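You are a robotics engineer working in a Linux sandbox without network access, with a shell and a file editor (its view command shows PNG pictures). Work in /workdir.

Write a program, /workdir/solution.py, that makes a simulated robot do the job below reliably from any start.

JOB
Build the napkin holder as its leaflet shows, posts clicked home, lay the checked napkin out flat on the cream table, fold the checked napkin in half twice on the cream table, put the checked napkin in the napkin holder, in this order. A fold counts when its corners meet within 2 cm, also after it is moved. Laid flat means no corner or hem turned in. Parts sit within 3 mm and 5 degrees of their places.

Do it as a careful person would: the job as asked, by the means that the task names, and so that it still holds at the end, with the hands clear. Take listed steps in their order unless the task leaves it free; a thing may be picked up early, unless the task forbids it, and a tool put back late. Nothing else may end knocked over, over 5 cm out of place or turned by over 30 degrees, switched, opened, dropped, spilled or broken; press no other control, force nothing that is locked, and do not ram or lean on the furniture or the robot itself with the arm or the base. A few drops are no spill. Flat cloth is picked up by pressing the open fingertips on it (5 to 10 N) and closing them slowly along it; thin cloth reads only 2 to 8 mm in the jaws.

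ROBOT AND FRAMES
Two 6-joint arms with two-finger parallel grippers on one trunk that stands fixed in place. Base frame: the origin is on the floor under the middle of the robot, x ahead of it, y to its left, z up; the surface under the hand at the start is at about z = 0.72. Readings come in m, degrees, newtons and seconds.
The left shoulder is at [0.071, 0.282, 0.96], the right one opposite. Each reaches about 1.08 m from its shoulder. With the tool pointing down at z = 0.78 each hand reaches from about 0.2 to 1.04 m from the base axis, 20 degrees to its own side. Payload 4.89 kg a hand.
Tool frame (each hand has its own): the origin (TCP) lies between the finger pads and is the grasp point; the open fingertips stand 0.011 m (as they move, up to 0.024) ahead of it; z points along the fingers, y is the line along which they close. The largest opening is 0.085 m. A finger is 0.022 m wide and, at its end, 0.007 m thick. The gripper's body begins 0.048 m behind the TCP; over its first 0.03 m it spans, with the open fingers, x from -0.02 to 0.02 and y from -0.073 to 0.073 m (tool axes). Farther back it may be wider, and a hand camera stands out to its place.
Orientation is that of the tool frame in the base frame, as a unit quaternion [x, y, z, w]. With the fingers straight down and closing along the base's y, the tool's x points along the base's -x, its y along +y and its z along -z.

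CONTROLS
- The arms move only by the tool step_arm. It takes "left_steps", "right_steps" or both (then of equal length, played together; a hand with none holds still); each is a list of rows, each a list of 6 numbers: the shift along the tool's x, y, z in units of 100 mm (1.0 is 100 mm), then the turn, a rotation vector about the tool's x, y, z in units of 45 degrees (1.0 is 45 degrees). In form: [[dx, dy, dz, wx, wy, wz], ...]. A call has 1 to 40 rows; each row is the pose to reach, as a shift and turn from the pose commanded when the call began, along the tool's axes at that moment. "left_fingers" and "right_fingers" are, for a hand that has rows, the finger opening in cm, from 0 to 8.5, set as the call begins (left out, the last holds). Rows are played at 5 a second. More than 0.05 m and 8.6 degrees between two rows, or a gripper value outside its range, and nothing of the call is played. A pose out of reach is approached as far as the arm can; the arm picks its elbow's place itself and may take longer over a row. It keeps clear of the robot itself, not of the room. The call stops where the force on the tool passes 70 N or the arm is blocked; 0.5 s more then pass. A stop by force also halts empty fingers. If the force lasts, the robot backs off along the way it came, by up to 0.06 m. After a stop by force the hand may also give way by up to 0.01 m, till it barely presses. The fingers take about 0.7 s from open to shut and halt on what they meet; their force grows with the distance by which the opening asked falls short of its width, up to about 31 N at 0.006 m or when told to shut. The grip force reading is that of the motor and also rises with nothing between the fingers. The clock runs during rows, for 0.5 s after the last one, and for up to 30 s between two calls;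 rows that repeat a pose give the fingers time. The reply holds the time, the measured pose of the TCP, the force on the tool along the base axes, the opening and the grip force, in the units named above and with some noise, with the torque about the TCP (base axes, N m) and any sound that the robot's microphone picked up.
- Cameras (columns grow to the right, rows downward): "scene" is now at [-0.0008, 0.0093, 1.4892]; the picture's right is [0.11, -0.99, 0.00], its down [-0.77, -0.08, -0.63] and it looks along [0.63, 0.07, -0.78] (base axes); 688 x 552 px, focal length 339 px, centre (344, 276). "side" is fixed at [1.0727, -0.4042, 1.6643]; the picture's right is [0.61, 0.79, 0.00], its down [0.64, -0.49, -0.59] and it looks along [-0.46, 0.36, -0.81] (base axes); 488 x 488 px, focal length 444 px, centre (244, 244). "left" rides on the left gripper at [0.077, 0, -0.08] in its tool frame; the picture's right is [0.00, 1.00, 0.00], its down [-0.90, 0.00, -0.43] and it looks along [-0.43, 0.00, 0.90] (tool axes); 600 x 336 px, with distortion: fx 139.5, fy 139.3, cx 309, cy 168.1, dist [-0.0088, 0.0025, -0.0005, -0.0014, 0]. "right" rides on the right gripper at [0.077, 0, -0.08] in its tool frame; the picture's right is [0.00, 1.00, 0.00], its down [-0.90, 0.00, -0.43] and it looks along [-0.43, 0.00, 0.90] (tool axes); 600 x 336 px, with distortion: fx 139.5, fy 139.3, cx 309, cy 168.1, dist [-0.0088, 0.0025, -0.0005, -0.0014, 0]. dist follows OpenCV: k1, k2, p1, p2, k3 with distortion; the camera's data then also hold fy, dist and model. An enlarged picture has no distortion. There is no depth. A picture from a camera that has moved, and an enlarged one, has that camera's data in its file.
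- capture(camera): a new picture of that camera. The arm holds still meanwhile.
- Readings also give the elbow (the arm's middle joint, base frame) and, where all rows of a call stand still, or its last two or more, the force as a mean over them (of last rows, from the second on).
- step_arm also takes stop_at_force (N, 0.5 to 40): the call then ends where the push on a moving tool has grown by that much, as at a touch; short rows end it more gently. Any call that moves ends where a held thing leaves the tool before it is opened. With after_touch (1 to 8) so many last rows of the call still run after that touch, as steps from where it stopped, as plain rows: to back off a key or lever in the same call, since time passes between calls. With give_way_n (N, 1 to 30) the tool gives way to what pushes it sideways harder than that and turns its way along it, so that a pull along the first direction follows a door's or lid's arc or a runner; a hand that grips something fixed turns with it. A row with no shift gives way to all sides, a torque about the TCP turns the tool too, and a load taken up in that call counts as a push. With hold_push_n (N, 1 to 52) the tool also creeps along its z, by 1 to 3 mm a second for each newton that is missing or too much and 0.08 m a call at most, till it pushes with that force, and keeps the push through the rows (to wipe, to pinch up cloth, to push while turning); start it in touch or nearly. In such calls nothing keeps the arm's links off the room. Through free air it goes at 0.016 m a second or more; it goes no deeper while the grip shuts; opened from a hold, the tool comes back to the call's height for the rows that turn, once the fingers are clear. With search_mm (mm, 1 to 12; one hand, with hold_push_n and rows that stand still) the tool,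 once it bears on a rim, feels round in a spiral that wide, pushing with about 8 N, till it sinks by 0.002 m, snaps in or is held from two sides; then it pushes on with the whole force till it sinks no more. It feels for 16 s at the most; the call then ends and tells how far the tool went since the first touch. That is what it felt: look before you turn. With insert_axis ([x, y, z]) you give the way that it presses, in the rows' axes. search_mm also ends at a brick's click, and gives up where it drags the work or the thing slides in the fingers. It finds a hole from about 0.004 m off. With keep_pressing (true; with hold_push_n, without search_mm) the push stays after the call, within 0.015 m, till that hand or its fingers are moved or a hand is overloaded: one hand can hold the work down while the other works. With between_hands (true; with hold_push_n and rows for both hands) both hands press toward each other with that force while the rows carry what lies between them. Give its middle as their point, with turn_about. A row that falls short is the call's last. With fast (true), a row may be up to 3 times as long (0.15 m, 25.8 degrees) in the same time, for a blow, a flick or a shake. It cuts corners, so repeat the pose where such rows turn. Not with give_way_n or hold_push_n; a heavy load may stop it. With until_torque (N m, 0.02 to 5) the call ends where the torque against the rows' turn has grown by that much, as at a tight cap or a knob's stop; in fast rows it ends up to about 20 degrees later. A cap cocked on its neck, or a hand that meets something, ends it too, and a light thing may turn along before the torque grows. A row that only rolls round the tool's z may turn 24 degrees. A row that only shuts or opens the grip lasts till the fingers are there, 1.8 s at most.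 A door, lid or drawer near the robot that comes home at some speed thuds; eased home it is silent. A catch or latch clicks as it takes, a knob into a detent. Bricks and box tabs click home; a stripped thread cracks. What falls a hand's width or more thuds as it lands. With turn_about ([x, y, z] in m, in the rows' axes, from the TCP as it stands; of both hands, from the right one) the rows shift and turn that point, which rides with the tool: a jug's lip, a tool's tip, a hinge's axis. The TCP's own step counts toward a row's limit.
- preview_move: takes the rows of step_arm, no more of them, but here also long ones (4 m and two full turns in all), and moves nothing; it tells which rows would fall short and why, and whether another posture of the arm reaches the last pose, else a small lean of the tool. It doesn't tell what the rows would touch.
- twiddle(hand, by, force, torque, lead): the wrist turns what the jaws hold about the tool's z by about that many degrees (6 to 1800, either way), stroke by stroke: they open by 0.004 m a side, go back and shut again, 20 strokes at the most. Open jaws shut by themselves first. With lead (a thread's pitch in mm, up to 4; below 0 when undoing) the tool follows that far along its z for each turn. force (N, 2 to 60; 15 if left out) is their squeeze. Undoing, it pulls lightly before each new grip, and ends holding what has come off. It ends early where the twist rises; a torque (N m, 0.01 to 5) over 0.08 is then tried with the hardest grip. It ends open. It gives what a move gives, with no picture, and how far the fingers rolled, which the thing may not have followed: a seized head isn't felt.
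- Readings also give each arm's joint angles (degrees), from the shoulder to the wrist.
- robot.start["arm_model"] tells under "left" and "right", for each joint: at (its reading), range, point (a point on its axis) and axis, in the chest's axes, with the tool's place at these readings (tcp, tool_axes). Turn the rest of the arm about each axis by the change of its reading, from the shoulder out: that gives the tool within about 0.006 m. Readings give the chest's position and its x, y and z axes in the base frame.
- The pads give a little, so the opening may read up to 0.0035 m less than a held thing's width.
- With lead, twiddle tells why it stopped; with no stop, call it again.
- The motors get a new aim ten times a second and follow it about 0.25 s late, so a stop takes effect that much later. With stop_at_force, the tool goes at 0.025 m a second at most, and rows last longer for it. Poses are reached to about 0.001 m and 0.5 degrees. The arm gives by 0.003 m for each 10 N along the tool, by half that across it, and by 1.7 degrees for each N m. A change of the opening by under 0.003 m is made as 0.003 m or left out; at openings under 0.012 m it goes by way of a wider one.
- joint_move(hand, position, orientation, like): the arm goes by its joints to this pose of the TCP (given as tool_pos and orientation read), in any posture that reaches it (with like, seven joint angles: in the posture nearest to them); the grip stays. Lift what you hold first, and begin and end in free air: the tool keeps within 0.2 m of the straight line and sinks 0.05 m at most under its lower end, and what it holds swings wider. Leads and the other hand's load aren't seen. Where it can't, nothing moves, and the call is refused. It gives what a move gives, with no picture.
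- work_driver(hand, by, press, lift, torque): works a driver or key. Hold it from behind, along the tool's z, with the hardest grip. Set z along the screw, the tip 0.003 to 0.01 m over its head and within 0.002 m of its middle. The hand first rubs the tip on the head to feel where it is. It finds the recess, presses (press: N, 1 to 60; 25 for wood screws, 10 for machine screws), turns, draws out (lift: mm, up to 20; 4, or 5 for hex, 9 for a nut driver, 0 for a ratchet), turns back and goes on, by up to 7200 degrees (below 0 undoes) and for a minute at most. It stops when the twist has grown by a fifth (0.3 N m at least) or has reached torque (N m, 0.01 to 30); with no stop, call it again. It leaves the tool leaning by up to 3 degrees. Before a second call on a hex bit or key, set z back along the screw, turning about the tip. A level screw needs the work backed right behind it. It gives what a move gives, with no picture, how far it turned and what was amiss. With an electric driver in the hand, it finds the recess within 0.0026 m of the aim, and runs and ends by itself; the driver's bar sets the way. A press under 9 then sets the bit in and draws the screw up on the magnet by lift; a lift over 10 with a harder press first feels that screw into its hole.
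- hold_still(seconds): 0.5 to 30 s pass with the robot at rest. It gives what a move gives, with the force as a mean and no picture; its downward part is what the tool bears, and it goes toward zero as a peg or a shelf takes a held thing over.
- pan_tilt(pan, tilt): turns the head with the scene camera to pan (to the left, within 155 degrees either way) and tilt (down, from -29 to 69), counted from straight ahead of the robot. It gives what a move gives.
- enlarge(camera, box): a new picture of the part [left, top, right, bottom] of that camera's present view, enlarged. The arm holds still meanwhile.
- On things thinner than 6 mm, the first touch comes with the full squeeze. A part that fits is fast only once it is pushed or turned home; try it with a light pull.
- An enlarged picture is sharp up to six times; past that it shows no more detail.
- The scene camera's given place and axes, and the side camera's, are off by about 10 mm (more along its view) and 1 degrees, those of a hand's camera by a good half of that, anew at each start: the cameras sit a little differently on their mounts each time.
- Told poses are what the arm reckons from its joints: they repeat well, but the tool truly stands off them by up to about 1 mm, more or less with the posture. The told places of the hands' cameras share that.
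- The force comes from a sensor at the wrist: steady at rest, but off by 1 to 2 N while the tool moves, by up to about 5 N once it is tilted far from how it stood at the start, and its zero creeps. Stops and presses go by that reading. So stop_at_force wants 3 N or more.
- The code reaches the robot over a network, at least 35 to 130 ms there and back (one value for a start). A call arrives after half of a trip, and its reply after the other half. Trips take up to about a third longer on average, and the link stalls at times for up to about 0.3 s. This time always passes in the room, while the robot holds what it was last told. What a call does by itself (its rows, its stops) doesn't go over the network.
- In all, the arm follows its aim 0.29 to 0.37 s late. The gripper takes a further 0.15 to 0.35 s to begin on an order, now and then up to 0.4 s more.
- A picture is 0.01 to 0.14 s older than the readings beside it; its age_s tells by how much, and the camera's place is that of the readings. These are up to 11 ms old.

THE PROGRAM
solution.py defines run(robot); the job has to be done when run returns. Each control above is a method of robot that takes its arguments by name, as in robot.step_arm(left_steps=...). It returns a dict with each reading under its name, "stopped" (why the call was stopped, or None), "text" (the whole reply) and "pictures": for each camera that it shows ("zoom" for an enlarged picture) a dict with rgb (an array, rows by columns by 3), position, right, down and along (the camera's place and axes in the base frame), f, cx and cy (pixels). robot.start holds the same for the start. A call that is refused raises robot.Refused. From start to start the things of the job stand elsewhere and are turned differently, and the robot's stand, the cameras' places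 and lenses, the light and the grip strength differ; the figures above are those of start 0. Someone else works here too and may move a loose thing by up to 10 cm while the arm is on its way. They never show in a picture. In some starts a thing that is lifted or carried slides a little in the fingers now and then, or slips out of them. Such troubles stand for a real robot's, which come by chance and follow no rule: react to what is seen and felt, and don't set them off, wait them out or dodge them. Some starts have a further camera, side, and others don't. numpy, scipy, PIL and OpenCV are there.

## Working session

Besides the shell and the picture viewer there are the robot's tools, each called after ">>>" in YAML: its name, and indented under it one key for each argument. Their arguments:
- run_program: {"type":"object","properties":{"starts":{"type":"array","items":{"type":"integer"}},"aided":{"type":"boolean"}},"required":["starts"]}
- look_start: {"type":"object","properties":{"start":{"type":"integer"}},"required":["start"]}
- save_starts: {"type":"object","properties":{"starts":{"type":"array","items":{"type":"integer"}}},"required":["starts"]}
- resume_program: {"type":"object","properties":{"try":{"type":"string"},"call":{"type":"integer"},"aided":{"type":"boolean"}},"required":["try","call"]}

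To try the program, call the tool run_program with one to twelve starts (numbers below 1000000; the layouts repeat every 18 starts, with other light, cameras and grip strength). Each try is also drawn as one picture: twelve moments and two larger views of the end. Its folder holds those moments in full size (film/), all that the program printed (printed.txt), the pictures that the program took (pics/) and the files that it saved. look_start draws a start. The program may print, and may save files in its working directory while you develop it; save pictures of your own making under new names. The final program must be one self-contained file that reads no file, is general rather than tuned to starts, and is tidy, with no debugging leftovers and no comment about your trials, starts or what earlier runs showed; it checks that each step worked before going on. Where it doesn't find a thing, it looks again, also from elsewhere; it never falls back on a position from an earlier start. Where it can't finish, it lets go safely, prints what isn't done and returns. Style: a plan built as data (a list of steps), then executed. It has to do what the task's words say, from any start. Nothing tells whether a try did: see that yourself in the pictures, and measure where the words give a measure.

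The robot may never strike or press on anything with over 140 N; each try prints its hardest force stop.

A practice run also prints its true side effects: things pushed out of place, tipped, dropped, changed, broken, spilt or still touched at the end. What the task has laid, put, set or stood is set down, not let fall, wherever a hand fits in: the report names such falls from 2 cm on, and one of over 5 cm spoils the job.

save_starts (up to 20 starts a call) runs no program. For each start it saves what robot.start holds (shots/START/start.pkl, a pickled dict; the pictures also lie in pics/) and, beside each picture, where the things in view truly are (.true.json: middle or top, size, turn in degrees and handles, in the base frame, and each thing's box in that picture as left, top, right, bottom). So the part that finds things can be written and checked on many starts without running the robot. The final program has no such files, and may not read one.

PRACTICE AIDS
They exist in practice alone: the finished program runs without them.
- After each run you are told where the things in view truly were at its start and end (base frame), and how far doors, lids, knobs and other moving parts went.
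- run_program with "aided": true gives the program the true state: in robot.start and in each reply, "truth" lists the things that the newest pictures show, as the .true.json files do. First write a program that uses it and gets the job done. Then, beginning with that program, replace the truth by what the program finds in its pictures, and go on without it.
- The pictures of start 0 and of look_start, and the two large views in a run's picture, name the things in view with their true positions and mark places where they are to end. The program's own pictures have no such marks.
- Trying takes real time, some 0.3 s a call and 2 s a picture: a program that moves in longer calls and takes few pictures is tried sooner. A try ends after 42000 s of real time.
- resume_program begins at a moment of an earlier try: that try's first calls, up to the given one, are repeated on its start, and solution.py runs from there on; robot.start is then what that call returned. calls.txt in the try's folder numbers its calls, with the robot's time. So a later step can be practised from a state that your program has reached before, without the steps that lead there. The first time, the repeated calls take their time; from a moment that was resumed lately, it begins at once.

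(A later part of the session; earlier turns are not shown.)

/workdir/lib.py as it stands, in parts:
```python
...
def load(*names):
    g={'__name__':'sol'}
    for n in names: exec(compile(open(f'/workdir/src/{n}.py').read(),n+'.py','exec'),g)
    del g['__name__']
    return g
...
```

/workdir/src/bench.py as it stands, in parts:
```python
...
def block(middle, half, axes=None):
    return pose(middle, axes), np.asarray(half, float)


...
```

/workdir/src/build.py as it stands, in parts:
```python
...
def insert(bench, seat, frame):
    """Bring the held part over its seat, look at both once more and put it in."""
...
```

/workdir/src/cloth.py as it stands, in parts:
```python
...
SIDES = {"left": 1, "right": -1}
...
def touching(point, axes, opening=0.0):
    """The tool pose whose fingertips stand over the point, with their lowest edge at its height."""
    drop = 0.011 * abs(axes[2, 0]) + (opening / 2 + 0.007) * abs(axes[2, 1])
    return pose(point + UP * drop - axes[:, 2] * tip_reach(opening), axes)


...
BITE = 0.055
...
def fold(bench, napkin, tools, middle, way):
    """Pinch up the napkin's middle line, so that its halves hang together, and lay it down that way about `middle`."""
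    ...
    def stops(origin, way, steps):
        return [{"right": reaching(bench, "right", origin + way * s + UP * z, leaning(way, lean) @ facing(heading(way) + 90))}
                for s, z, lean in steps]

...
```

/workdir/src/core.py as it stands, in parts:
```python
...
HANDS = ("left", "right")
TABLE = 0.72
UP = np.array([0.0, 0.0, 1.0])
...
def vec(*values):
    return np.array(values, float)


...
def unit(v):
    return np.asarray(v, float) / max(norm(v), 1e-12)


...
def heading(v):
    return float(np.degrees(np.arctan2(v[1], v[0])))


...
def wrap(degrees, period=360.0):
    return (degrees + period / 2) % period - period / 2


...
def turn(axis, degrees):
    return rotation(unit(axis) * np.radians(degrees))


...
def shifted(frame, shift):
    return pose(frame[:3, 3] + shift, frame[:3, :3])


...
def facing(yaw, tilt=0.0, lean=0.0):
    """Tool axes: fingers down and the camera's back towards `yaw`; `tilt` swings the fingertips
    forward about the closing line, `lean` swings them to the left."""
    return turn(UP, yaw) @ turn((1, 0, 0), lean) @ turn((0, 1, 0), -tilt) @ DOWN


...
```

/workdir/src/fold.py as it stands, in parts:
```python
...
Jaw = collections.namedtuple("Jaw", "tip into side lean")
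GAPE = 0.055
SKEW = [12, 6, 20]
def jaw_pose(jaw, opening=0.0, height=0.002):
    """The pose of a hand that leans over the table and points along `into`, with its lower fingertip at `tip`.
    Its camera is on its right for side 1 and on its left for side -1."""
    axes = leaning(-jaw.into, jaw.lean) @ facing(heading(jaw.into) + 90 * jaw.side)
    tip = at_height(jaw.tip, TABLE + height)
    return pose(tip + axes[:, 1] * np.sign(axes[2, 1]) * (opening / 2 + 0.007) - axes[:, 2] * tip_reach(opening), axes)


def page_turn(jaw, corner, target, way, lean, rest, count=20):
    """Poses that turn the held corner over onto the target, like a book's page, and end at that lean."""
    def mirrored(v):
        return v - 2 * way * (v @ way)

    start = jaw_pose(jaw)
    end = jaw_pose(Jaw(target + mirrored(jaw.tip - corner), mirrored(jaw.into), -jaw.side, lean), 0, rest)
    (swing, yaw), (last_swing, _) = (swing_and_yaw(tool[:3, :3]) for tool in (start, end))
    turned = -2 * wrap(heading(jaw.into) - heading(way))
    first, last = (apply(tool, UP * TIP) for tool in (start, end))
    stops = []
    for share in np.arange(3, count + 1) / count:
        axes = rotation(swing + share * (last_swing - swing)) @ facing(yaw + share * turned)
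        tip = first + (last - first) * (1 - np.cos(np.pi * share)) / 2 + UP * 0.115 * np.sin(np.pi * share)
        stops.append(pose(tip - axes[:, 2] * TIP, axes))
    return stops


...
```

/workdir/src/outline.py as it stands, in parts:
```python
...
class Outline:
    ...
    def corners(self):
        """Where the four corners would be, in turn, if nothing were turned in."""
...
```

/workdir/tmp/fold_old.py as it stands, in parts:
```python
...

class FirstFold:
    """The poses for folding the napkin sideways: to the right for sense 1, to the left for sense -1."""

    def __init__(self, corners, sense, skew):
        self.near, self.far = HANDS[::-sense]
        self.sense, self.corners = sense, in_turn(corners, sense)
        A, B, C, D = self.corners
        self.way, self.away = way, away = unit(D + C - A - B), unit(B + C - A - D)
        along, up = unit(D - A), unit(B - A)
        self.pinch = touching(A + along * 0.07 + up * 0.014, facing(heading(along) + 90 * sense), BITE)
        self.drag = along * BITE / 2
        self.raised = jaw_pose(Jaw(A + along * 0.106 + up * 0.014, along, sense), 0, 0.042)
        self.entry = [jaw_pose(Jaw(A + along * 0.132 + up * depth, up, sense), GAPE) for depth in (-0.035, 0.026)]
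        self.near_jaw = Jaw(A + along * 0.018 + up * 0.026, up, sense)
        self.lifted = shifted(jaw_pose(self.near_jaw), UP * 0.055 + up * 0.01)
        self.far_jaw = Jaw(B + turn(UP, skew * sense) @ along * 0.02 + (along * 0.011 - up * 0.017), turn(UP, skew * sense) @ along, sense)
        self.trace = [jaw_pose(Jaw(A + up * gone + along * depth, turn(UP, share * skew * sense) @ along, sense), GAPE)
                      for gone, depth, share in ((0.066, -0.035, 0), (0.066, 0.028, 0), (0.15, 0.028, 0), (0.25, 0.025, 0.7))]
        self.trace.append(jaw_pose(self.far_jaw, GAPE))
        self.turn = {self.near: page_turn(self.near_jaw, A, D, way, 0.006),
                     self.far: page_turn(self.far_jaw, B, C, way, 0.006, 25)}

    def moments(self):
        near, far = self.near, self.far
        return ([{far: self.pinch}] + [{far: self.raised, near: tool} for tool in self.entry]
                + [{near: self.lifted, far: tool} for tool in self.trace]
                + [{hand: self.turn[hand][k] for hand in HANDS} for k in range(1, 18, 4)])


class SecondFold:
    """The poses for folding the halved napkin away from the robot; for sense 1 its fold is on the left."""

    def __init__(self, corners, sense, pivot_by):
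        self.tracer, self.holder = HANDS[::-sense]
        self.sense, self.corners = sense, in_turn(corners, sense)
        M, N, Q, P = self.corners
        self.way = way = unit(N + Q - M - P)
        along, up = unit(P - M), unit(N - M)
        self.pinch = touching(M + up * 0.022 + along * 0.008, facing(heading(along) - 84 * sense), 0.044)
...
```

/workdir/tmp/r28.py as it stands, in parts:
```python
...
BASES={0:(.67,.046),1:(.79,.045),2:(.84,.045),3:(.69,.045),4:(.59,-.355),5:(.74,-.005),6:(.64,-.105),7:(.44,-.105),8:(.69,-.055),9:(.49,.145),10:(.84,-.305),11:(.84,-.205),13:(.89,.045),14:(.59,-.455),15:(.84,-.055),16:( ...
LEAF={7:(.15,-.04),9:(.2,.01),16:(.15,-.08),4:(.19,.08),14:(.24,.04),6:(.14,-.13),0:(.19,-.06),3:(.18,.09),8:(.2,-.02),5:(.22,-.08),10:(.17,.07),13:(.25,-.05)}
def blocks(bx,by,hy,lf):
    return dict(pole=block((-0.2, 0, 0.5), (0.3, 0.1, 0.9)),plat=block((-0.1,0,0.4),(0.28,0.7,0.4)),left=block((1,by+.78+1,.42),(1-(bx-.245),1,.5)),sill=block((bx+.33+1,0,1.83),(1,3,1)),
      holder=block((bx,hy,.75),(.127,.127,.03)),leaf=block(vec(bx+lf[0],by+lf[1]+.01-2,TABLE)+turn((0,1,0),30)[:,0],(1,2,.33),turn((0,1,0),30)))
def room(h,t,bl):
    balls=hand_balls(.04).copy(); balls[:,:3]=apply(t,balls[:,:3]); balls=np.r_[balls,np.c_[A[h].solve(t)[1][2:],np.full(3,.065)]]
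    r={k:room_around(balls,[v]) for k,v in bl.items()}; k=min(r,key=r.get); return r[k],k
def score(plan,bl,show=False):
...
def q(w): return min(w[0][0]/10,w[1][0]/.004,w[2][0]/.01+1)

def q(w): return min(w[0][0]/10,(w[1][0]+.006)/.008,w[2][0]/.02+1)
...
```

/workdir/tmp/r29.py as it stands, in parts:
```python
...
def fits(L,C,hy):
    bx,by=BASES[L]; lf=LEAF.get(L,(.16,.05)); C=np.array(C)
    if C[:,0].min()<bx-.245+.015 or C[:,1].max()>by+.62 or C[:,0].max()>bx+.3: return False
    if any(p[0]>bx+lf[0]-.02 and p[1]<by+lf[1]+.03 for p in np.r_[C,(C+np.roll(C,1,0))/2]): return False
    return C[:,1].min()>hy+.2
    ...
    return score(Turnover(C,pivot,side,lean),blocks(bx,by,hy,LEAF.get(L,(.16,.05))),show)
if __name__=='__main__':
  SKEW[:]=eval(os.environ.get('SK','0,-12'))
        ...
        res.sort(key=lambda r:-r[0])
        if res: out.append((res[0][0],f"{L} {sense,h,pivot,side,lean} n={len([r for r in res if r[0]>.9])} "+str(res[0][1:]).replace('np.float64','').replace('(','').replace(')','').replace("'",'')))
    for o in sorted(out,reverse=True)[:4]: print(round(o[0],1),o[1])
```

View /workdir/tmp/out.png

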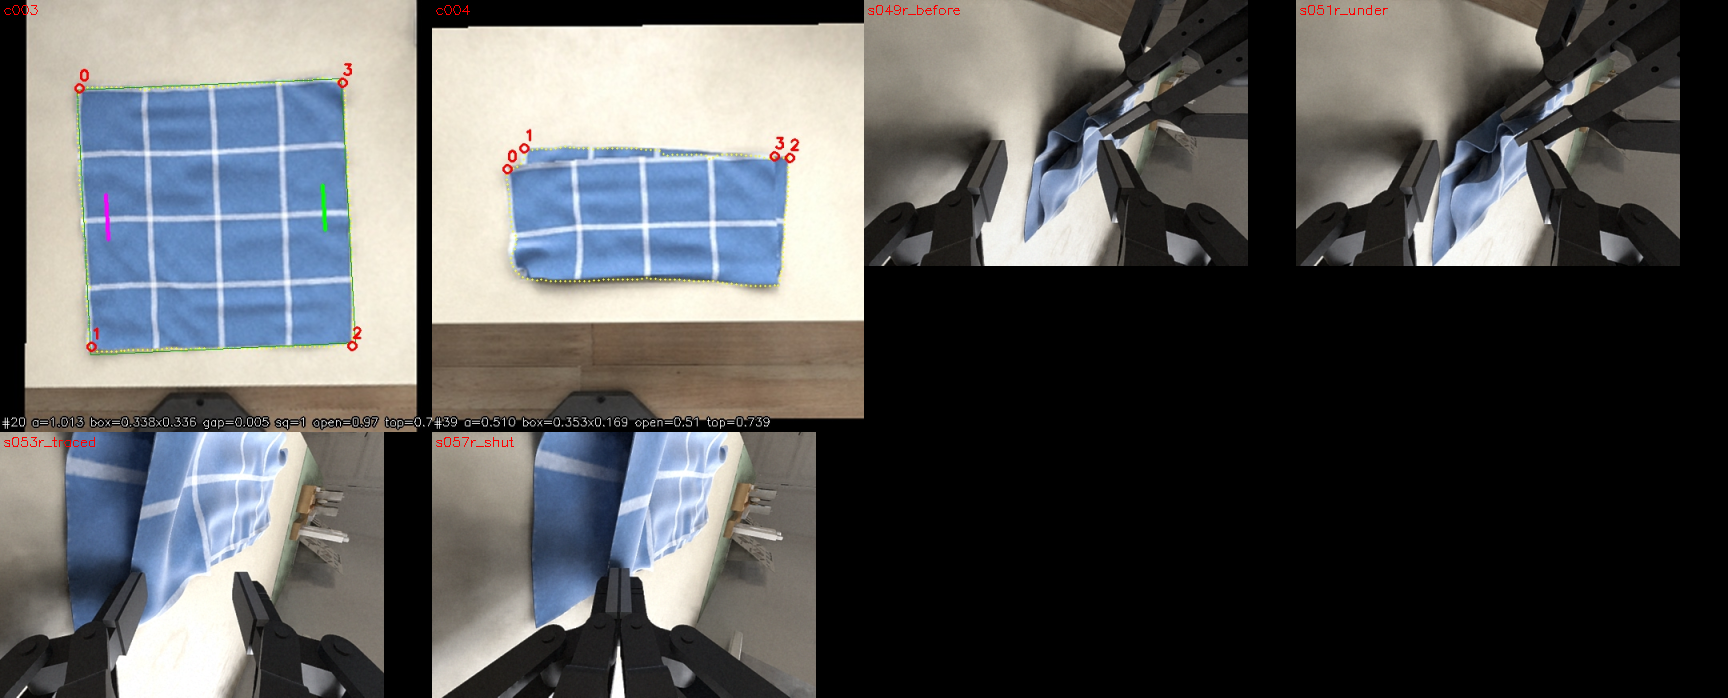

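```bash
cd /workdir
ls -ld --time-style=full-iso runs/049_start28/* | head -4 | cut -c30-; grep -h tight runs/047*/log.txt runs/048*/log.txt
python3 - <<'E'
s=open('src/fold.py').read()
s=s.replace("def page_turn(jaw, corner, target, way, lean, rest, count=20):","def page_turn(jaw, corner, target, way, lean, rest, skew=0.0, count=20):")
s=s.replace("    end = jaw_pose(Jaw(target + mirrored(jaw.tip - corner), mirrored(jaw.into), -jaw.side, lean), 0, rest)\n",
"    tip, into = (turn(UP, skew) @ mirrored(v) for v in (jaw.tip - corner, jaw.into))\n    end = jaw_pose(Jaw(target + tip, into, -jaw.side, lean), 0, rest)\n")
s=s.replace("turned = -2 * wrap(heading(jaw.into) - heading(way))","turned = skew - 2 * wrap(heading(jaw.into) - heading(way))")
s+='''

class FirstFold:
    """The poses that turn the napkin's near hem onto its far one. The corners are, in turn: near left, far left,
    far right, near right."""

    def __init__(self, corners, pivot, lean, skew):
        self.corners = dict(left=corners[:2], right=corners[:1:-1])
        self.way = way = unit(corners[1] + corners[2] - corners[0] - corners[3])
        along = unit(corners[0] - corners[3])
        away = turn(UP, -90) @ along
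        middle = (corners[0] + corners[3]) / 2 + away * 0.014
        self.pinch = touching(middle + along * BITE / 2, facing(heading(away)), BITE)
        self.drag = -along * BITE / 2
        self.raised = jaw_pose(Jaw(middle - along * 0.012, -along, 1, 40), 0, 0.04)
        self.entries, self.traces, self.jaws, self.turns = {}, {}, {}, {}
        for hand, side in SIDES.items():
            corner, target = self.corners[hand]
            entry = corners[3] + along * 0.075 if hand == "left" else middle - away * 0.014 - along * 0.045
            self.entries[hand] = [jaw_pose(Jaw(entry + away * depth, away, -side, 55), GAPE) for depth in (-0.04, 0.03)]
            grip = corner + (unit(target - corner) - along * side) * 0.018
            ways = [turn(UP, -side * k) @ away for k in np.linspace(0, pivot, 1 + int(abs(pivot) / 8 + 0.9))]
            self.traces[hand] = [jaw_pose(Jaw(grip + into * 0.012, into, -side, 55), GAPE) for into in ways]
            self.jaws[hand] = Jaw(grip + ways[-1] * 0.012, ways[-1], -side, 55)
            self.turns[hand] = page_turn(self.jaws[hand], corner, target, way, lean, 0.006, side * skew)
        self.lifted = shifted(jaw_pose(self.jaws["right"]), UP * 0.055 + (along + away) * 0.008)

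    def moments(self):
        yield dict(left=self.pinch)
        for tool in self.entries["right"]:
            yield dict(left=self.raised, right=tool)
        for tool in self.traces["right"][::-4]:
            yield dict(right=tool)
        for tool in self.entries["left"] + self.traces["left"][::-4]:
            yield dict(left=tool, right=self.lifted)
        for k in (1, 5, 9, 13, 17):
            yield {hand: stops[k] for hand, stops in self.turns.items()}
'''
open('src/fold.py','w').write(s)
E
cat > tmp/r30.py <<'E'
import sys,os,pickle
sys.path.insert(0,'/workdir/tmp'); A0=sys.argv[1:]
from r29 import *
def ev1(L,x,y,beta,pivot,lean,skew,show=False):
    bx,by=BASES[L]; hy=by-.45; C=[vec(x,y,TABLE)+turn(UP,beta)@vec(i*.1655,j*.1655,0) for i,j in((-1,1),(1,1),(1,-1),(-1,-1))]
    if not fits(L,C,hy): return None
    return score(FirstFold(C,pivot,lean,skew),blocks(bx,by,hy,LEAF.get(L,(.16,.05))),show)
if __name__=='__main__':
  if A0[0]=='show': print(ev1(int(A0[1]),*map(float,A0[2:]),True))
  else:
   for L in map(int,A0[1:]) if A0[1:] else BASES:
    bx,by=BASES[L]; out=[]
    for par in eval(A0[0]):
        res=[]
        for x in np.arange(max(.54,bx-.245+.182),min(bx+.14,.87),.04):
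          for y in np.arange(max(-.2,by-.1),min(.25,by+.46),.06):
            w=ev1(L,x,y,*par)
            if w: res.append((q(w),round(x,2),round(y,2),w))
        res.sort(key=lambda r:-r[0])
        if res: out.append((res[0][0],f"{L} {par} n={len([r for r in res if r[0]>.9])} "+str(res[0][1:]).replace('np.float64','').replace('(','').replace(')','').replace("'",'')))
    for o in sorted(out,reverse=True)[:3]: print(round(o[0],1),o[1])
E
python3 tmp/r30.py show 10 .777 0 0 80 50 20; python3 tmp/r30.py "[(0,p,50,s) for p in (50,70,85) for s in (0,20,40,60)]" 13 10 0 7 9 14
```

```text
243 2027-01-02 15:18:20.490593568 +0000 runs/049_start28/c003.jpg
088 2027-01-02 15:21:34.761549748 +0000 runs/049_start28/c004.jpg
196 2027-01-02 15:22:28.408431111 +0000 runs/049_start28/c005.jpg
771 1970-01-01 00:00:00.000000000 +0000 runs/049_start28/calls.txt
   >> tight [(0.0029, 3.5), (0.0019, 27.6)]
   >> tight [(0.0029, 27.5)]
   >> tight [(0.0019, 27.2)]
   >> tight [(0.0008, 28.0)]
   >> tight [(0.0016, 27.5)]
0 {'l': (67, 0)} 1 0.226 left
1 {'l': (31, 0), 'r': (43, 90)} 0.016 0.08 plat
2 {'l': (31, 0), 'r': (46, 90)} 0.006 0.11 left
3 {'r': (5, 170)} 1 0.239 holder
4 {'r': (33, 138)} 1 0.192 plat
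5 {'r': (42, 106)} 1 0.153 plat
6 {'l': (34, -90), 'r': (3, 170)} 0.032 0.085 plat
7 {'l': (38, -90), 'r': (3, 170)} 0.021 0.152 plat
8 {'l': (5, -170), 'r': (3, 170)} 0.217 0.044 left
9 {'l': (33, -138), 'r': (3, 170)} 0.225 0.104 left
10 {'l': (42, -106), 'r': (3, 170)} 0.246 0.151 left
11 {'l': (16, -134), 'r': (16, 134)} 0.25 0.022 left
12 {'l': (17, -98), 'r': (17, 98)} 0.247 0.003 left
13 {'l': (18, -62), 'r': (18, 62)} 0.243 0.006 left
14 {'l': (20, -26), 'r': (20, 26)} 0.243 -0.03 left
15 {'l': (21, 10), 'r': (21, -10)} 0.217 -0.046 left
[(3, '10r'), (np.float64(0.006), '2'), (-0.046, '15left')]
1.5 13 (0, 85, 50, 60) n=1 0.83, 0.18, [15, 15r, 0.006, 2, 0.018, 15holder]
1.5 13 (0, 70, 50, 40) n=2 0.83, 0.0, [18, 10r, 0.006, 2, 0.019, 15holder]
1.5 13 (0, 50, 50, 60) n=2 0.83, 0.0, [23, 13r, 0.006, 2, 0.019, 13holder]
1.5 10 (0, 85, 50, 60) n=4 0.78, -0.14, [17, 3r, 0.006, 2, 0.041, 15leaf]
1.5 10 (0, 85, 50, 40) n=3 0.78, -0.14, [16, 11r, 0.006, 2, 0.047, 15holder]
1.5 10 (0, 50, 50, 60) n=4 0.78, -0.2, [17, 5r, 0.006, 2, 0.041, 13leaf]
1.5 0 (0, 70, 50, 60) n=2 0.73, 0.25, [15, 11l, 0.006, 2, 0.017, 3holder]
1.0 0 (0, 85, 50, 60) n=1 0.73, 0.19, [10, 9l, 0.006, 2, 0.008, 15leaf]
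0.8 0 (0, 70, 50, 40) n=0 0.73, 0.25, [8, 11l, 0.006, 2, 0.008, 15leaf]
-2.3 7 (0, 85, 50, 60) n=0 0.54, 0.1, [-19, 10l, 0.006, 2, -0.066, 6pole]
-2.3 7 (0, 85, 50, 40) n=0 0.54, 0.1, [-19, 10l, 0.006, 2, -0.066, 6pole]
-2.3 7 (0, 85, 50, 20) n=0 0.54, 0.1, [-19, 10l, 0.006, 2, -0.066, 6pole]
0.1 14 (0, 70, 50, 60) n=0 0.7, -0.2, [13, 3r, 0.006, 2, -0.019, 11left]
-0.1 14 (0, 50, 50, 60) n=0 0.7, -0.2, [9, 5r, 0.006, 2, -0.021, 13leaf]
-0.2 14 (0, 85, 50, 60) n=0 0.7, -0.2, [3, 4r, 0.006, 2, -0.025, 11left]
```

```bash
cd /workdir; python3 tmp/r30.py show 7 .56 .1 0 70 50 40; python3 tmp/r30.py show 0 .62 .1 0 60 50 30;python3 tmp/r30.py show 14 .62 -.2 0 60 50 30
```

```text
0 {'l': (32, 0)} 1 0.122 plat
1 {'l': (21, 0), 'r': (24, 90)} 0.016 -0.044 pole
2 {'l': (21, 0), 'r': (28, 90)} 0.006 -0.028 plat
3 {'r': (23, 160)} 1 0.021 holder
4 {'r': (23, 129)} 1 -0.022 plat
5 {'r': (31, 98)} 1 -0.04 plat
6 {'l': (26, -90), 'r': (20, 160)} 0.033 -0.048 pole
7 {'l': (31, -90), 'r': (20, 160)} 0.021 -0.032 plat
8 {'l': (7, 200), 'r': (20, 160)} 0.217 0.046 holder
9 {'l': (4, -129), 'r': (20, 160)} 0.229 -0.021 plat
10 {'l': (-7, -98), 'r': (20, 160)} 0.24 -0.046 plat
11 {'l': (10, -124), 'r': (21, 124)} 0.25 0.061 holder
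12 {'l': (17, -88), 'r': (25, 88)} 0.246 0.107 leaf
13 {'l': (18, -52), 'r': (25, 52)} 0.241 0.018 leaf
14 {'l': (19, -16), 'r': (26, 16)} 0.242 -0.026 leaf
15 {'l': (21, 20), 'r': (27, -20)} 0.212 -0.067 leaf
[(-7, '10l'), (np.float64(0.006), '2'), (-0.067, '15leaf')]
0 {'l': (40, 0)} 1 0.181 plat
1 {'l': (30, 0), 'r': (27, 90)} 0.016 -0.027 plat
2 {'l': (30, 0), 'r': (31, 90)} 0.006 0.005 plat
3 {'r': (30, 150)} 1 0.07 plat
4 {'r': (31, 120)} 1 0.02 plat
5 {'r': (38, 90)} 1 -0.001 plat
6 {'l': (30, -90), 'r': (27, 150)} 0.035 -0.031 plat
7 {'l': (35, -90), 'r': (27, 150)} 0.02 0.001 plat
8 {'l': (9, -150), 'r': (27, 150)} 0.219 0.036 plat
9 {'l': (13, -120), 'r': (27, 150)} 0.235 -0.018 plat
10 {'l': (12, -90), 'r': (27, 150)} 0.232 -0.009 plat
11 {'l': (17, -120), 'r': (28, 120)} 0.251 0.092 holder
12 {'l': (19, -90), 'r': (25, 90)} 0.247 0.1 holder
13 {'l': (20, -60), 'r': (23, 60)} 0.241 0.113 holder
14 {'l': (21, -30), 'r': (21, 30)} 0.239 0.103 holder
15 {'l': (21, 0), 'r': (20, 0)} 0.216 0.048 holder
[(9, '8l'), (np.float64(0.006), '2'), (-0.031, '6plat')]
0 {'l': (64, 0)} 1 0.181 plat
1 {'l': (39, 0), 'r': (-3, 90)} 0.016 -0.046 plat
2 {'l': (39, 0), 'r': (13, 90)} 0.006 -0.009 plat
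3 {'r': (10, -210)} 1 0.063 plat
4 {'r': (8, 120)} 1 -0.015 plat
5 {'r': (-1, 90)} 1 -0.04 plat
6 {'l': (21, -90), 'r': (12, -210)} -0.022 -0.013 plat
7 {'l': (24, -90), 'r': (12, -210)} 0.02 0.018 plat
8 {'l': (41, -150), 'r': (12, -210)} 0.219 0.006 left
9 {'l': (43, -120), 'r': (12, -210)} 0.235 0.026 plat
10 {'l': (32, -90), 'r': (12, -210)} 0.187 0.005 plat
11 {'l': (37, -120), 'r': (10, 120)} 0.251 -0.017 left
12 {'l': (32, -90), 'r': (20, 90)} 0.247 -0.013 left
13 {'l': (27, -60), 'r': (21, 60)} 0.241 -0.004 left
14 {'l': (24, -30), 'r': (22, 30)} 0.239 -0.017 left
15 {'l': (22, 0), 'r': (24, 0)} 0.216 -0.02 left
[(-3, '1r'), (np.float64(-0.022), '6'), (-0.046, '1plat')]
```

```bash
cd /workdir && ls shots/7 shots/7/pics pics 2>/dev/null | head -30; python3 - <<'E'
import pickle,cv2,numpy as np
ims=[]
for n in (7,9,14,16,4,0):
    s=pickle.load(open(f'shots/{n}/start.pkl','rb')); print(n,list(s['pictures']))
    if 'side' in s['pictures']: ims.append(s['pictures']['side']['rgb'][:,:,::-1])
    if n in (7,9): ims.append(cv2.resize(s['pictures']['scene']['rgb'][:,:,::-1],(608,488)))
cv2.imwrite('tmp/out.png',np.hstack(ims[:4]))
E
```

```text
pics:

shots/7:
pics
start.pkl

shots/7/pics:
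000_left.json
000_left.png
000_left.true.json
000_right.json
000_right.png
000_right.true.json
000_scene.json
000_scene.png
000_scene.true.json
000_side.json
000_side.png
000_side.true.json
7 ['scene', 'right', 'left', 'side']
9 ['scene', 'right', 'left', 'side']
14 ['scene', 'right', 'left', 'side']
16 ['scene', 'right', 'left', 'side']
4 ['scene', 'right', 'left', 'side']
0 ['scene', 'right', 'left', 'side']
```

View /workdir/tmp/out.png

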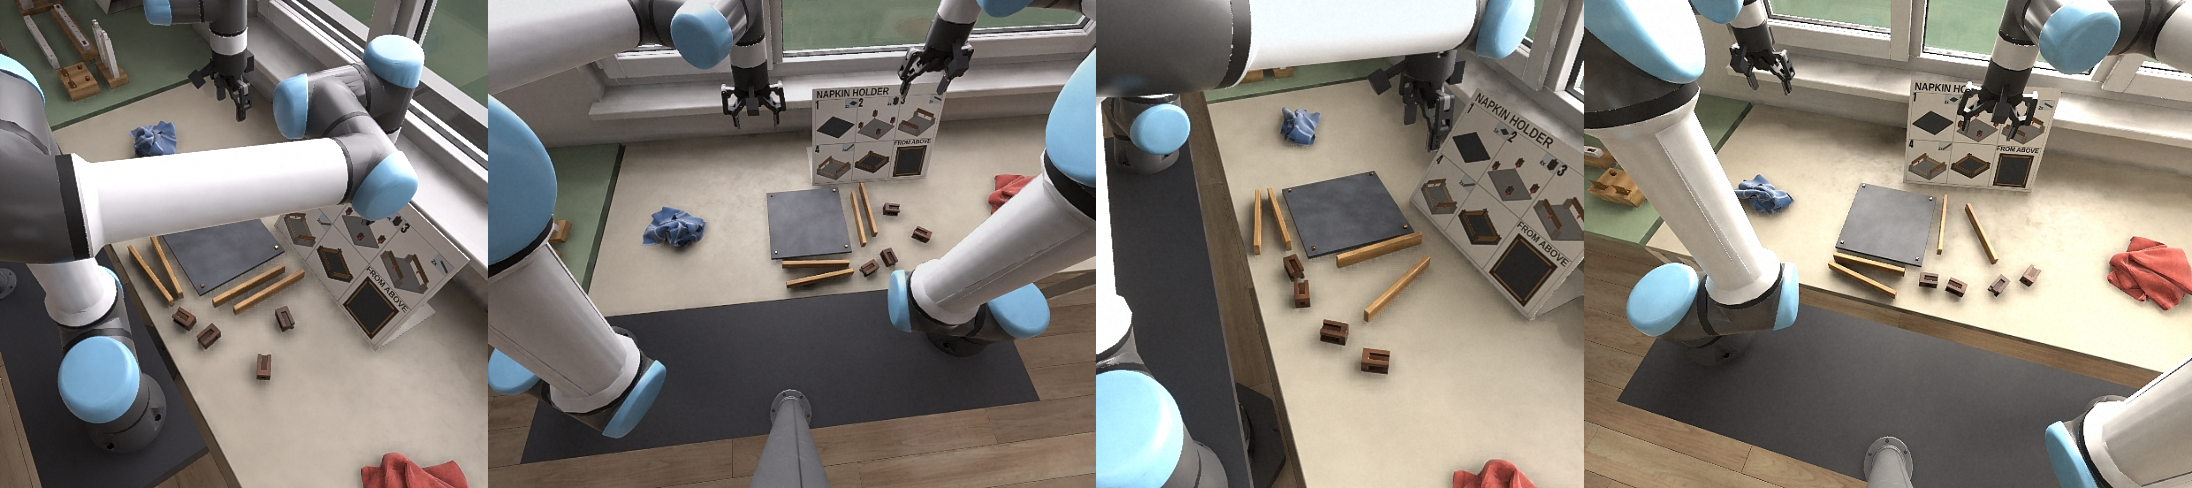

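```bash
cd /workdir && python3 - <<'E'
s=open('tmp/r28.py').read()
s=s.replace("pole=block((-0.2, 0, 0.5), (0.3, 0.1, 0.9))","pole=block((-0.03, 0, 0.5), (0.06, 0.035, 0.9))").replace("np.full(3,.065)","np.full(3,.06)")
open('tmp/r28.py','w').write(s)
s=open('src/fold.py').read()
a=s.index("class FirstFold")
s=s[:a]+'''class FirstFold:
    """The poses that turn the napkin's near hem onto its far one. The corners are, in turn: near left, far left,
    far right, near right. `styles` holds for each hand how far it turns inward, and its lean and skew at the end."""

    def __init__(self, corners, first, styles):
        self.corners = dict(left=corners[:2], right=corners[:1:-1])
        self.first, self.second = first, HANDS[first == "left"]
        self.way = way = unit(corners[1] + corners[2] - corners[0] - corners[3])
        across = unit(corners[0] - corners[3])
        away, along = turn(UP, -90) @ across, across * SIDES[self.second]
        middle = (corners[0] + corners[3]) / 2
        self.pinch = touching(middle + away * 0.014 + along * BITE / 2, facing(heading(away)), BITE)
        self.drag = -along * BITE / 2
        self.raised = jaw_pose(Jaw(middle + away * 0.014 - along * 0.012, -along, SIDES[self.second], 40), 0, 0.04)
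        self.entries, self.traces, self.jaws, self.turns = {}, {}, {}, {}
        for hand, side in SIDES.items():
            (corner, target), (pivot, lean, skew) = self.corners[hand], styles[hand]
            entry = middle - along * 0.045 if hand == first else self.corners[first][0] + along * 0.075
            self.entries[hand] = [jaw_pose(Jaw(entry + away * depth, away, -side, LEAN), GAPE) for depth in (-0.03, 0.03)]
            grip = corner + (unit(target - corner) - across * side) * 0.018
            ways = [turn(UP, -side * k) @ away for k in np.linspace(0, pivot, 1 + int(abs(pivot) / 8 + 0.9))]
            self.traces[hand] = [jaw_pose(Jaw(grip + into * 0.012, into, -side, LEAN), GAPE) for into in ways]
            self.jaws[hand] = Jaw(grip + ways[-1] * 0.012, ways[-1], -side, LEAN)
            self.turns[hand] = page_turn(self.jaws[hand], corner, target, way, lean, 0.006, side * skew)
        self.lifted = shifted(jaw_pose(self.jaws[first]), UP * 0.055 + (along + away) * 0.008)

    def moments(self):
        yield {self.second: self.pinch}
        for tool in self.entries[self.first]:
            yield {self.second: self.raised, self.first: tool}
        for tool in self.traces[self.first][::-4] + self.traces[self.first][:1]:
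            yield {self.first: tool}
        for tool in self.entries[self.second] + self.traces[self.second][::-4] + self.traces[self.second][:1]:
            yield {self.second: tool, self.first: self.lifted}
        for k in (1, 5, 9, 13, 17):
            yield {hand: stops[k] for hand, stops in self.turns.items()}
'''
s=s.replace("GAPE = 0.055","GAPE, LEAN = 0.055, 50")
open('src/fold.py','w').write(s)
E
cat > tmp/r30.py <<'E'
import sys,os,pickle
sys.path.insert(0,'/workdir/tmp'); A0=sys.argv[1:]
from r29 import *
jaw_pose.__globals__['LEAN']=float(os.environ.get('LEAN',50))
def ev1(L,first,v,show=False):
    x,y,beta,pl,ll,sl,pr,lr,sr=v
    bx,by=BASES[L]; hy=by-.45; C=[vec(x,y,TABLE)+turn(UP,beta)@vec(i*.1655,j*.1655,0) for i,j in((-1,1),(1,1),(1,-1),(-1,-1))]
    if not fits(L,C,hy): return None
    return score(FirstFold(C,first,dict(left=(pl,ll,sl),right=(pr,lr,sr))),blocks(bx,by,hy,LEAF.get(L,(.16,.05))),show)
def q2(w): return min(w[0][0]/10,(w[1][0]+.004)/.006,w[2][0]/.02+.5) if w else -20
def opt(L):
    bx,by=BASES[L]; rng=np.random.default_rng(0); best=[]
    lo=np.array([max(.5,bx-.065),by,-30,0,25,0,0,25,0]); hi=np.array([bx+.14,min(by+.45,.3),30,95,55,50,95,55,50]); hi[0]=max(hi[0],lo[0]+.02)
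    for first in HANDS:
        def f(v):
            w=ev1(L,first,v); return min(q2(w),1.3)-(v[5]+v[8])/400-abs(v[2])/200+(v[4]+v[7])/400
        pop=[lo+(hi-lo)*rng.random(9) for _ in range(80)]
        for p in pop[:40]: p[2]=0
        sc=[f(v) for v in pop]; v=pop[int(np.argmax(sc))]; s=max(sc)
        for k in range(350):
            u=np.clip(v+(hi-lo)*rng.normal(size=9)*.15*(rng.random(9)<.4),lo,hi); t=f(u)
            if t>s: v,s=u,t
        best.append((s,first,v))
    return '\n'.join(f"{L} {s:.1f} {first} {v[:2].round(2)} {v[2:].round().astype(int)} "+str(ev1(L,first,v)).replace('np.float64','').replace('(','').replace(')','').replace("'",'') for s,first,v in best)
if __name__=='__main__':
  if A0[0]=='show': print(ev1(int(A0[1]),A0[2],list(map(float,A0[3:])),True))
  else:
    import multiprocessing as mp
    with mp.Pool(2) as p:
        for r in p.imap(opt,list(map(int,A0))): print(r,flush=True)
E
time OMP_NUM_THREADS=1 LEAN=48 python3 tmp/r30.py 7 9 16 4 14 6 0 10 13 15
```

```text
7 0.2 left [0.57 0.12] [-1 75 55 29 95 34 34] [4, 4l, 0.004, 7, -0.008, 5plat]
7 0.2 right [0.57 0.18] [ 0 95 55  8 95 30  0] [0, 13l, 0.006, 2, -0.01, 13plat]
9 -8.7 left [0.5  0.19] [ 0 45 55  0 77 55  0] [-90, 10l, 0.006, 2, -0.03, 16sill]
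9 -3.9 right [0.57 0.24] [-19  88  46  14  45  55   0] [-14, 6l, -0.028, 1, -0.028, 16leaf]
16 0.3 left [0.6  0.14] [ 4 42 55 25 94 30 32] [3, 10l, 0.006, 2, -0.004, 17sill]
16 0.9 right [0.64 0.2 ] [ 1 74 54 49 95 36 30] [12, 10r, 0.006, 2, 0.008, 18leaf]
4 1.0 left [ 0.6  -0.07] [ 2 51 48  1 82 50  5] [8, 8r, 0.006, 2, 0.005, 12left]
4 0.5 right [ 0.57 -0.07] [ 2 26 55 17 84 54  0] [6, 12r, 0.006, 2, -0.004, 1plat]
14 0.6 left [ 0.63 -0.26] [ 0 74 55  0 85 55  0] [3, 10r, 0.006, 2, -0.003, 7plat]
14 1.3 right [ 0.68 -0.2 ] [ 0 53 30 37 79 50 50] [13, 12r, 0.006, 2, 0.017, 16leaf]
6 1.5 left [0.67 0.16] [ 0 53 55 19 89 48  0] [13, 10l, 0.006, 2, 0.017, 17left]
6 1.5 right [0.66 0.14] [ 4 57 55  0 72 42  0] [16, 10l, 0.006, 2, 0.016, 17sill]
0 1.5 left [0.67 0.17] [ 0 47 48 14 84 55  0] [15, 16r, 0.006, 2, 0.016, 1plat]
0 1.5 right [0.67 0.09] [ 0 88 55 17 84 53  0] [13, 13l, 0.006, 2, 0.017, 17leaf]
10 -8.7 left [0.79 0.15] [ 0 18 55  0 72 55  0] [-90, 14l, -0.022, 6, 0.05, 12left]
10 -8.7 right [0.86 0.04] [ 0 44 55  0 93 55  0] [-90, 16l, 0.006, 2, 0.0, 13left]
13 -8.7 left [0.84 0.3 ] [ 0 45 55  0 86 55  0] [-90, 0r, 0.006, 2, 0.128, 8holder]
13 -8.7 right [0.91 0.24] [ 0 44 55  0 93 55  0] [-90, 15l, 0.006, 2, 0.077, 3holder]
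15 1.5 left [0.79 0.01] [ 0 74 55 10 67 53 25] [13, 10l, 0.006, 2, 0.034, 17leaf]
15 -8.7 right [0.92 0.28] [ 0 82 55  0 78 55  0] [-90, 15l, 0.006, 2, 0.005, 9left]
real	0m57.039s
user	1m50.304s
sys	0m0.074s
```

```bash
cd /workdir && grep -E "^#(2[5-9]|3[0-6]) " runs/050_start28/log.txt | cut -c1-330; grep -E "^#(2[5-9]|3[0-6]) " runs/049_start28/log.txt | cut -c1-300
```

```text
#25 t=1163.7 real=3755 step_arm {'left_steps': 4, 'right_steps': 4} | l [0.7997, 0.1262, 0.7636] F[-0.4, 0.6, 0.5] o=0.0605 g=0.1 | r [0.8118, -0.1439, 0.7643] F[0.3, 0.4, 0.5] o=0.06 g=0.1 
#26 t=1165.5 real=3760 step_arm {'stop_at_force': 6, 'left_steps': 5, 'right_steps': 5} | l [0.7994, 0.127, 0.7408] F[-0.6, 1.3, 0.3] o=0.0605 g=0.1 | r [0.812, -0.144, 0.7409] F[0.3, 0.7, -0.1] o=0.06 g=0.0 
#27 t=1167.6 real=3773 step_arm {'hold_push_n': 9, 'left_steps': 4, 'right_steps': 4} | l [0.8003, 0.1267, 0.7396] F[-1.3, 0.8, 10.3] o=0.0605 g=2.3 | r [0.8124, -0.1438, 0.7395] F[-1.4, -0.3, 9.7] o=0.0611 g=2.6 
#28 t=1173.6 real=3829 step_arm {'hold_push_n': 9, 'left_steps': 2, 'left_fingers': 0.0, 'right_steps': 2, 'right_fingers': 0.0} | l [0.8003, 0.1269, 0.7451] F[0.3, 0.9, 9.3] o=0.0029 g=4.7 | r [0.8126, -0.1433, 0.7451] F[-0.7, 1.8, 9.1] o=0.004 g=3.0 
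#29 t=1174.7 real=3841 step_arm {'hold_push_n': 6, 'left_steps': 2, 'right_steps': 2} | l [0.8002, 0.1269, 0.7451] F[0.8, 0.4, 6.0] o=0.0029 g=5.2 | r [0.8123, -0.1433, 0.7451] F[1.0, 1.6, 6.9] o=0.004 g=3.1 
#30 t=1175.8 real=3852 step_arm {'hold_push_n': 6, 'left_steps': 2, 'right_steps': 2} | l [0.8002, 0.1269, 0.7451] F[0.8, 0.0, 5.8] o=0.0029 g=4.5 | r [0.8125, -0.1432, 0.7451] F[-1.3, 0.3, 7.4] o=0.004 g=3.2 
#31 t=1177.0 real=3864 step_arm {'hold_push_n': 6, 'left_steps': 2, 'right_steps': 2} | l [0.8002, 0.1269, 0.7451] F[0.8, 0.3, 5.9] o=0.0029 g=5.3 | r [0.8124, -0.1434, 0.7451] F[-0.1, 2.0, 5.6] o=0.004 g=3.1 
#32 t=1179.3 real=3888 step_arm {'left_steps': 8, 'right_steps': 8} | l [0.7993, 0.1271, 0.9304] F[-0.4, 0.8, -0.2] o=0.0029 g=5.1 | r [0.8119, -0.143, 0.9308] F[0.2, 0.8, -0.5] o=0.0019 g=28.5 
#33 t=1180.8 real=3904 step_arm {'stop_at_force': 3, 'left_steps': 3, 'right_steps': 3} | l [0.7987, 0.1347, 0.9307] F[-0.4, -0.7, 0.2] o=0.0029 g=4.9 | r [0.8125, -0.1515, 0.9307] F[0.5, 2.2, 0.4] o=0.0019 g=27.6 stopped in row 3 (right hand): the force on the tool changed by as much as was asked; the commanded pose now lies on
#34 t=1187.1 real=3968 step_arm {'left_steps': 27, 'right_steps': 27} | l [0.6419, -0.0096, 0.7515] F[0.0, 0.4, 0.8] o=0.0029 g=4.7 | r [0.6409, -0.2913, 0.7515] F[0.9, 0.9, -0.3] o=0.0019 g=27.6 
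#35 t=1189.4 real=3988 step_arm {'left_steps': 5, 'left_fingers': 2.0, 'right_steps': 5, 'right_fingers': 2.0} | l [0.642, -0.0095, 0.7516] F[0.1, 0.6, 0.6] o=0.02 g=0.0 | r [0.641, -0.2912, 0.7515] F[0.9, 0.9, -0.1] o=0.02 g=0.1 
#36 t=1191.5 real=3996 step_arm {'left_steps': 7, 'right_steps': 7} | l [0.5918, -0.0099, 0.8516] F[-0.2, 0.6, 0.0] o=0.0195 g=0.2 | r [0.5907, -0.2915, 0.8522] F[0.7, 1.3, -0.4] o=0.02 g=0.0 
#25 t=1163.3 real=3523 step_arm {'left_steps': 4, 'right_steps': 4} | l [0.804, 0.1267, 0.7643] F[-0.1, 0.8, 0.9] o=0.0605 g=0.0 | r [0.8142, -0.1435, 0.7647] F[-0.3, 0.5, -0.1] o=0.0605 g=0.0 
#26 t=1165.9 real=3531 step_arm {'stop_at_force': 6, 'left_steps': 5, 'right_steps': 5} | l [0.8033, 0.1267, 0.7413] F[-0.4, 0.8, 0.8] o=0.0605 g=0.1 | r [0.8139, -0.1432, 0.741] F[0.5, 0.9, 0.2] o=0.0605 g=0.0 
#27 t=1167.5 real=3537 step_arm {'hold_push_n': 6, 'left_steps': 4, 'right_steps': 4} | l [0.8034, 0.1268, 0.7394] F[-1.3, 0.9, 6.1] o=0.0611 g=1.4 | r [0.8142, -0.1431, 0.7397] F[-0.1, 0.3, 6.4] o=0.0608 g=2.0 
#28 t=1173.4 real=3576 step_arm {'hold_push_n': 6, 'left_steps': 2, 'left_fingers': 0.0, 'right_steps': 2, 'right_fingers': 0.0} | l [0.8039, 0.1267, 0.745] F[-1.5, 1.3, 6.3] o=0.0024 g=4.9 | r [0.8138, -0.1431, 0.7452] F[0.9, 1.9, 5.9] o=0.0096 g=27.1 
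#29 t=1174.5 real=3583 step_arm {'hold_push_n': 6, 'left_steps': 2, 'right_steps': 2} | l [0.8039, 0.1267, 0.745] F[-1.5, 1.2, 6.0] o=0.0024 g=5.5 | r [0.8138, -0.1431, 0.7452] F[1.0, 1.8, 5.9] o=0.0096 g=27.1 
#30 t=1175.7 real=3592 step_arm {'hold_push_n': 6, 'left_steps': 2, 'right_steps': 2} | l [0.8038, 0.1267, 0.745] F[-1.5, 1.7, 6.2] o=0.0024 g=5.2 | r [0.8138, -0.1431, 0.7452] F[1.1, 1.4, 5.9] o=0.0096 g=27.0 
#31 t=1176.8 real=3600 step_arm {'hold_push_n': 6, 'left_steps': 2, 'right_steps': 2} | l [0.8038, 0.1267, 0.745] F[-1.1, 1.5, 5.9] o=0.0024 g=5.4 | r [0.8138, -0.1431, 0.7452] F[1.0, 1.6, 5.8] o=0.0096 g=27.2 
#32 t=1179.1 real=3617 step_arm {'left_steps': 8, 'right_steps': 8} | l [0.8025, 0.1269, 0.9312] F[0.1, 0.5, 0.3] o=0.0024 g=5.5 | r [0.8144, -0.1423, 0.9297] F[0.7, 0.6, -0.4] o=0.0091 g=26.8 
#33 t=1180.6 real=3627 step_arm {'stop_at_force': 3, 'left_steps': 3, 'right_steps': 3} | l [0.8026, 0.1338, 0.9316] F[-0.1, -0.7, 0.2] o=0.0024 g=4.8 | r [0.8153, -0.1502, 0.9296] F[0.3, 2.3, 0.1] o=0.0091 g=27.1 stopped in row 3 (left hand): the force on the tool changed by as much as was asked; t
#34 t=1187.0 real=3674 step_arm {'left_steps': 28, 'right_steps': 28} | l [0.6507, -0.0206, 0.7518] F[0.3, 0.6, 0.9] o=0.0024 g=5.6 | r [0.6502, -0.2992, 0.753] F[0.7, 1.1, 0.0] o=0.0096 g=27.6 
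#35 t=1189.2 real=3686 step_arm {'left_steps': 5, 'left_fingers': 2.0, 'right_steps': 5, 'right_fingers': 2.0} | l [0.6508, -0.0205, 0.7517] F[0.2, 0.4, 0.5] o=0.0203 g=0.0 | r [0.6503, -0.2992, 0.753] F[0.8, 1.1, -0.3] o=0.0195 g=0.1 
#36 t=1191.3 real=3691 step_arm {'left_steps': 7, 'right_steps': 7} | l [0.6003, -0.0205, 0.852] F[-0.1, 1.1, 0.3] o=0.0203 g=0.0 | r [0.5995, -0.2993, 0.8526] F[0.3, 1.4, -0.6] o=0.0195 g=0.1 
```

```bash
cd /workdir && python3 - <<'E'
import glob,re
for f in sorted(glob.glob('runs/0[345]*/log.txt')):
    L=open(f).read().split('\n')
    for i,l in enumerate(L):
        if ">> fold [('l'" in l and "('r'" in l:
            out=[]; state=0
            for m in L[i+1:i+45]:
                if ">> cloth" in m: out.append(m[m.find('d=['):]); break
                if "'left_fingers': 0.0" in m: state=1
                if "'left_fingers': 2.0" in m: state=2
                if state==1 and m.startswith('#'): out.append('/'.join(f"{float(o)*1000:.1f}:{float(g):.0f}" for o,g in re.findall(r'o=([\d.]+) g=([\d.]+)',m)))
            print(f[5:16],l[10:80]); print('     ',' '.join(out))
E
```

```text
032_start28  [('l', [0.794, 0.124], -87, 0), ('r', [0.805, -0.143], 93, 0)]
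      4.8:3/1.9:28 2.4:28/1.9:27 2.4:28/1.9:28 d=[61, 302, 3, 332, 334, 300] z=[1, 1, 4, 3]
032_start32  [('l', [0.67, 0.144], -91, 0), ('r', [0.668, -0.124], 89, 0)]
      2.0:9/2.0:5 2.0:9/2.0:4 2.0:10/2.0:4 d=[23, 324, 8, 335, 342, 317] z=[1, 14, 2, 1]
032_start32  [('l', [0.665, 0.018], -85, 0), ('r', [0.676, -0.25], 95, 0)]
      3.6:3/2.3:26 2.3:28/2.3:26 2.3:27/2.3:26 d=[37, 328, 25, 318, 339, 310] z=[1, 1, 1, 1]
037_start32  [('l', [0.67, 0.145], -91, 0), ('r', [0.668, -0.126], 89, 0)]
      2.3:12/2.0:8 2.3:12/2.0:9 2.3:12/2.0:9 d=[33, 323, 12, 338, 350, 311] z=[1, 12, 1, 1]
038_start28  [('l', [0.794, 0.127], -87, 0), ('r', [0.806, -0.144], 93, 0)]
      1.9:28/1.9:6 1.9:28/1.9:6 1.9:28/1.9:6 d=[27, 316, 6, 333, 337, 313] z=[6, 1, 3, 3]
039_start28  [('l', [0.795, 0.127], -87, 0), ('r', [0.807, -0.144], 93, 0)]
      2.4:28/1.9:28   2.4:27/1.9:28     2.4:28/1.9:28   2.4:28/1.9:28   d=[28, 318, 7, 332, 338, 312] z=[5, 1, 4, 2]
040_start28  [('l', [0.796, 0.127], -87, 0), ('r', [0.806, -0.144], 93, 0)]
      2.4:27/1.9:28 2.4:28/1.9:28   2.4:28/1.9:28 d=[25, 328, 21, 334, 347, 316] z=[1, 16, 1, 9]
042_start28  [('l', [0.803, 0.128], -86, 0), ('r', [0.812, -0.143], 93, 0)]
      1.9:27/2.4:5 1.9:28/2.4:5 1.9:28/2.4:5 1.9:28/2.4:5 1.9:28/2.4:5 1.9:28/2.4:4 1.9:28/2.4:5   1.9:28/2.4:5 d=[19, 317, 2, 326, 328, 315] z=[2, 3, 4, 5]
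042_start28  [('l', [0.805, 0.016], 179, 15), ('r', [0.672, 0.018], -1, 15)]
      6.7:9/4.0:9 6.7:9/4.0:8 6.7:9/4.0:8 6.7:10/4.0:9 6.4:10/4.0:9   3.2:28/3.5:6    3.2:28/3.5:7 d=[23, 12, 13, 47, 35, 25] z=[1, 3, 1, 0]
043_start28  [('l', [0.937, -0.002], 3, 28), ('r', [0.667, -0.016], 3, 26)]
      2.4:28/1.9:28 2.4:27/1.9:27 2.4:28/1.9:27 2.4:28/1.9:28 d=[327, 7, 328, 6, 334, 321] z=[1, 1, 1, 3]
044_start28  [('l', [0.937, -0.001], 3, 28), ('r', [0.667, -0.016], 3, 26)]
      2.4:11/2.4:28 2.4:11/2.4:28 2.4:11/2.4:28 2.4:11/2.4:28 2.4:11/2.4:28 2.4:11/2.4:28 2.4:11/2.4:27 d=[281, 40, 275, 88, 319, 243] z=[5, 1, 1, 1]
045_start28  [('l', [0.937, -0.001], 3, 28), ('r', [0.667, -0.016], 3, 26)]
      2.4:28/1.9:27 2.4:27/1.9:28 2.4:28/1.9:27 2.4:28/1.9:28 d=[328, 10, 329, 8, 337, 320] z=[1, 2, 1, 2]
046_start28  [('l', [0.937, -0.001], 3, 28), ('r', [0.667, -0.016], 3, 26)]
      1.9:28/2.4:28 1.9:28/2.4:28 1.9:28/2.4:28 1.9:28/2.4:27 d=[326, 12, 329, 9, 338, 317] z=[1, 1, 1, 2]
047_start28  [('l', [0.937, -0.002], 3, 28), ('r', [0.667, -0.016], 3, 26)]
      2.9:4/1.9:28 2.9:4/1.9:29 2.9:4/1.9:28 2.9:4/1.9:28 2.9:4/1.9:28 2.9:4/1.9:28 2.9:5/1.9:28 d=[330, 18, 330, 22, 347, 312] z=[1, 1, 1, 1]
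049_start28  [('l', [0.804, 0.128], -87, 0), ('r', [0.814, -0.143], 93, 0)]
      2.4:5/9.6:27 2.4:6/9.6:27 2.4:5/9.6:27 2.4:5/9.6:27 2.4:6/9.1:27 2.4:5/9.1:27 2.4:6/9.6:28 d=[12, 332, 10, 331, 329, 333] z=[4, 1, 4, 4]
050_start28  [('l', [0.8, 0.127], -87, 0), ('r', [0.812, -0.143], 93, 0)]
      2.9:5/4.0:3 2.9:5/4.0:3 2.9:4/4.0:3 2.9:5/4.0:3 2.9:5/1.9:28 2.9:5/1.9:28 2.9:5/1.9:28 d=[35, 332, 19, 334, 353, 313] z=[11, 1, 4, 3]
```

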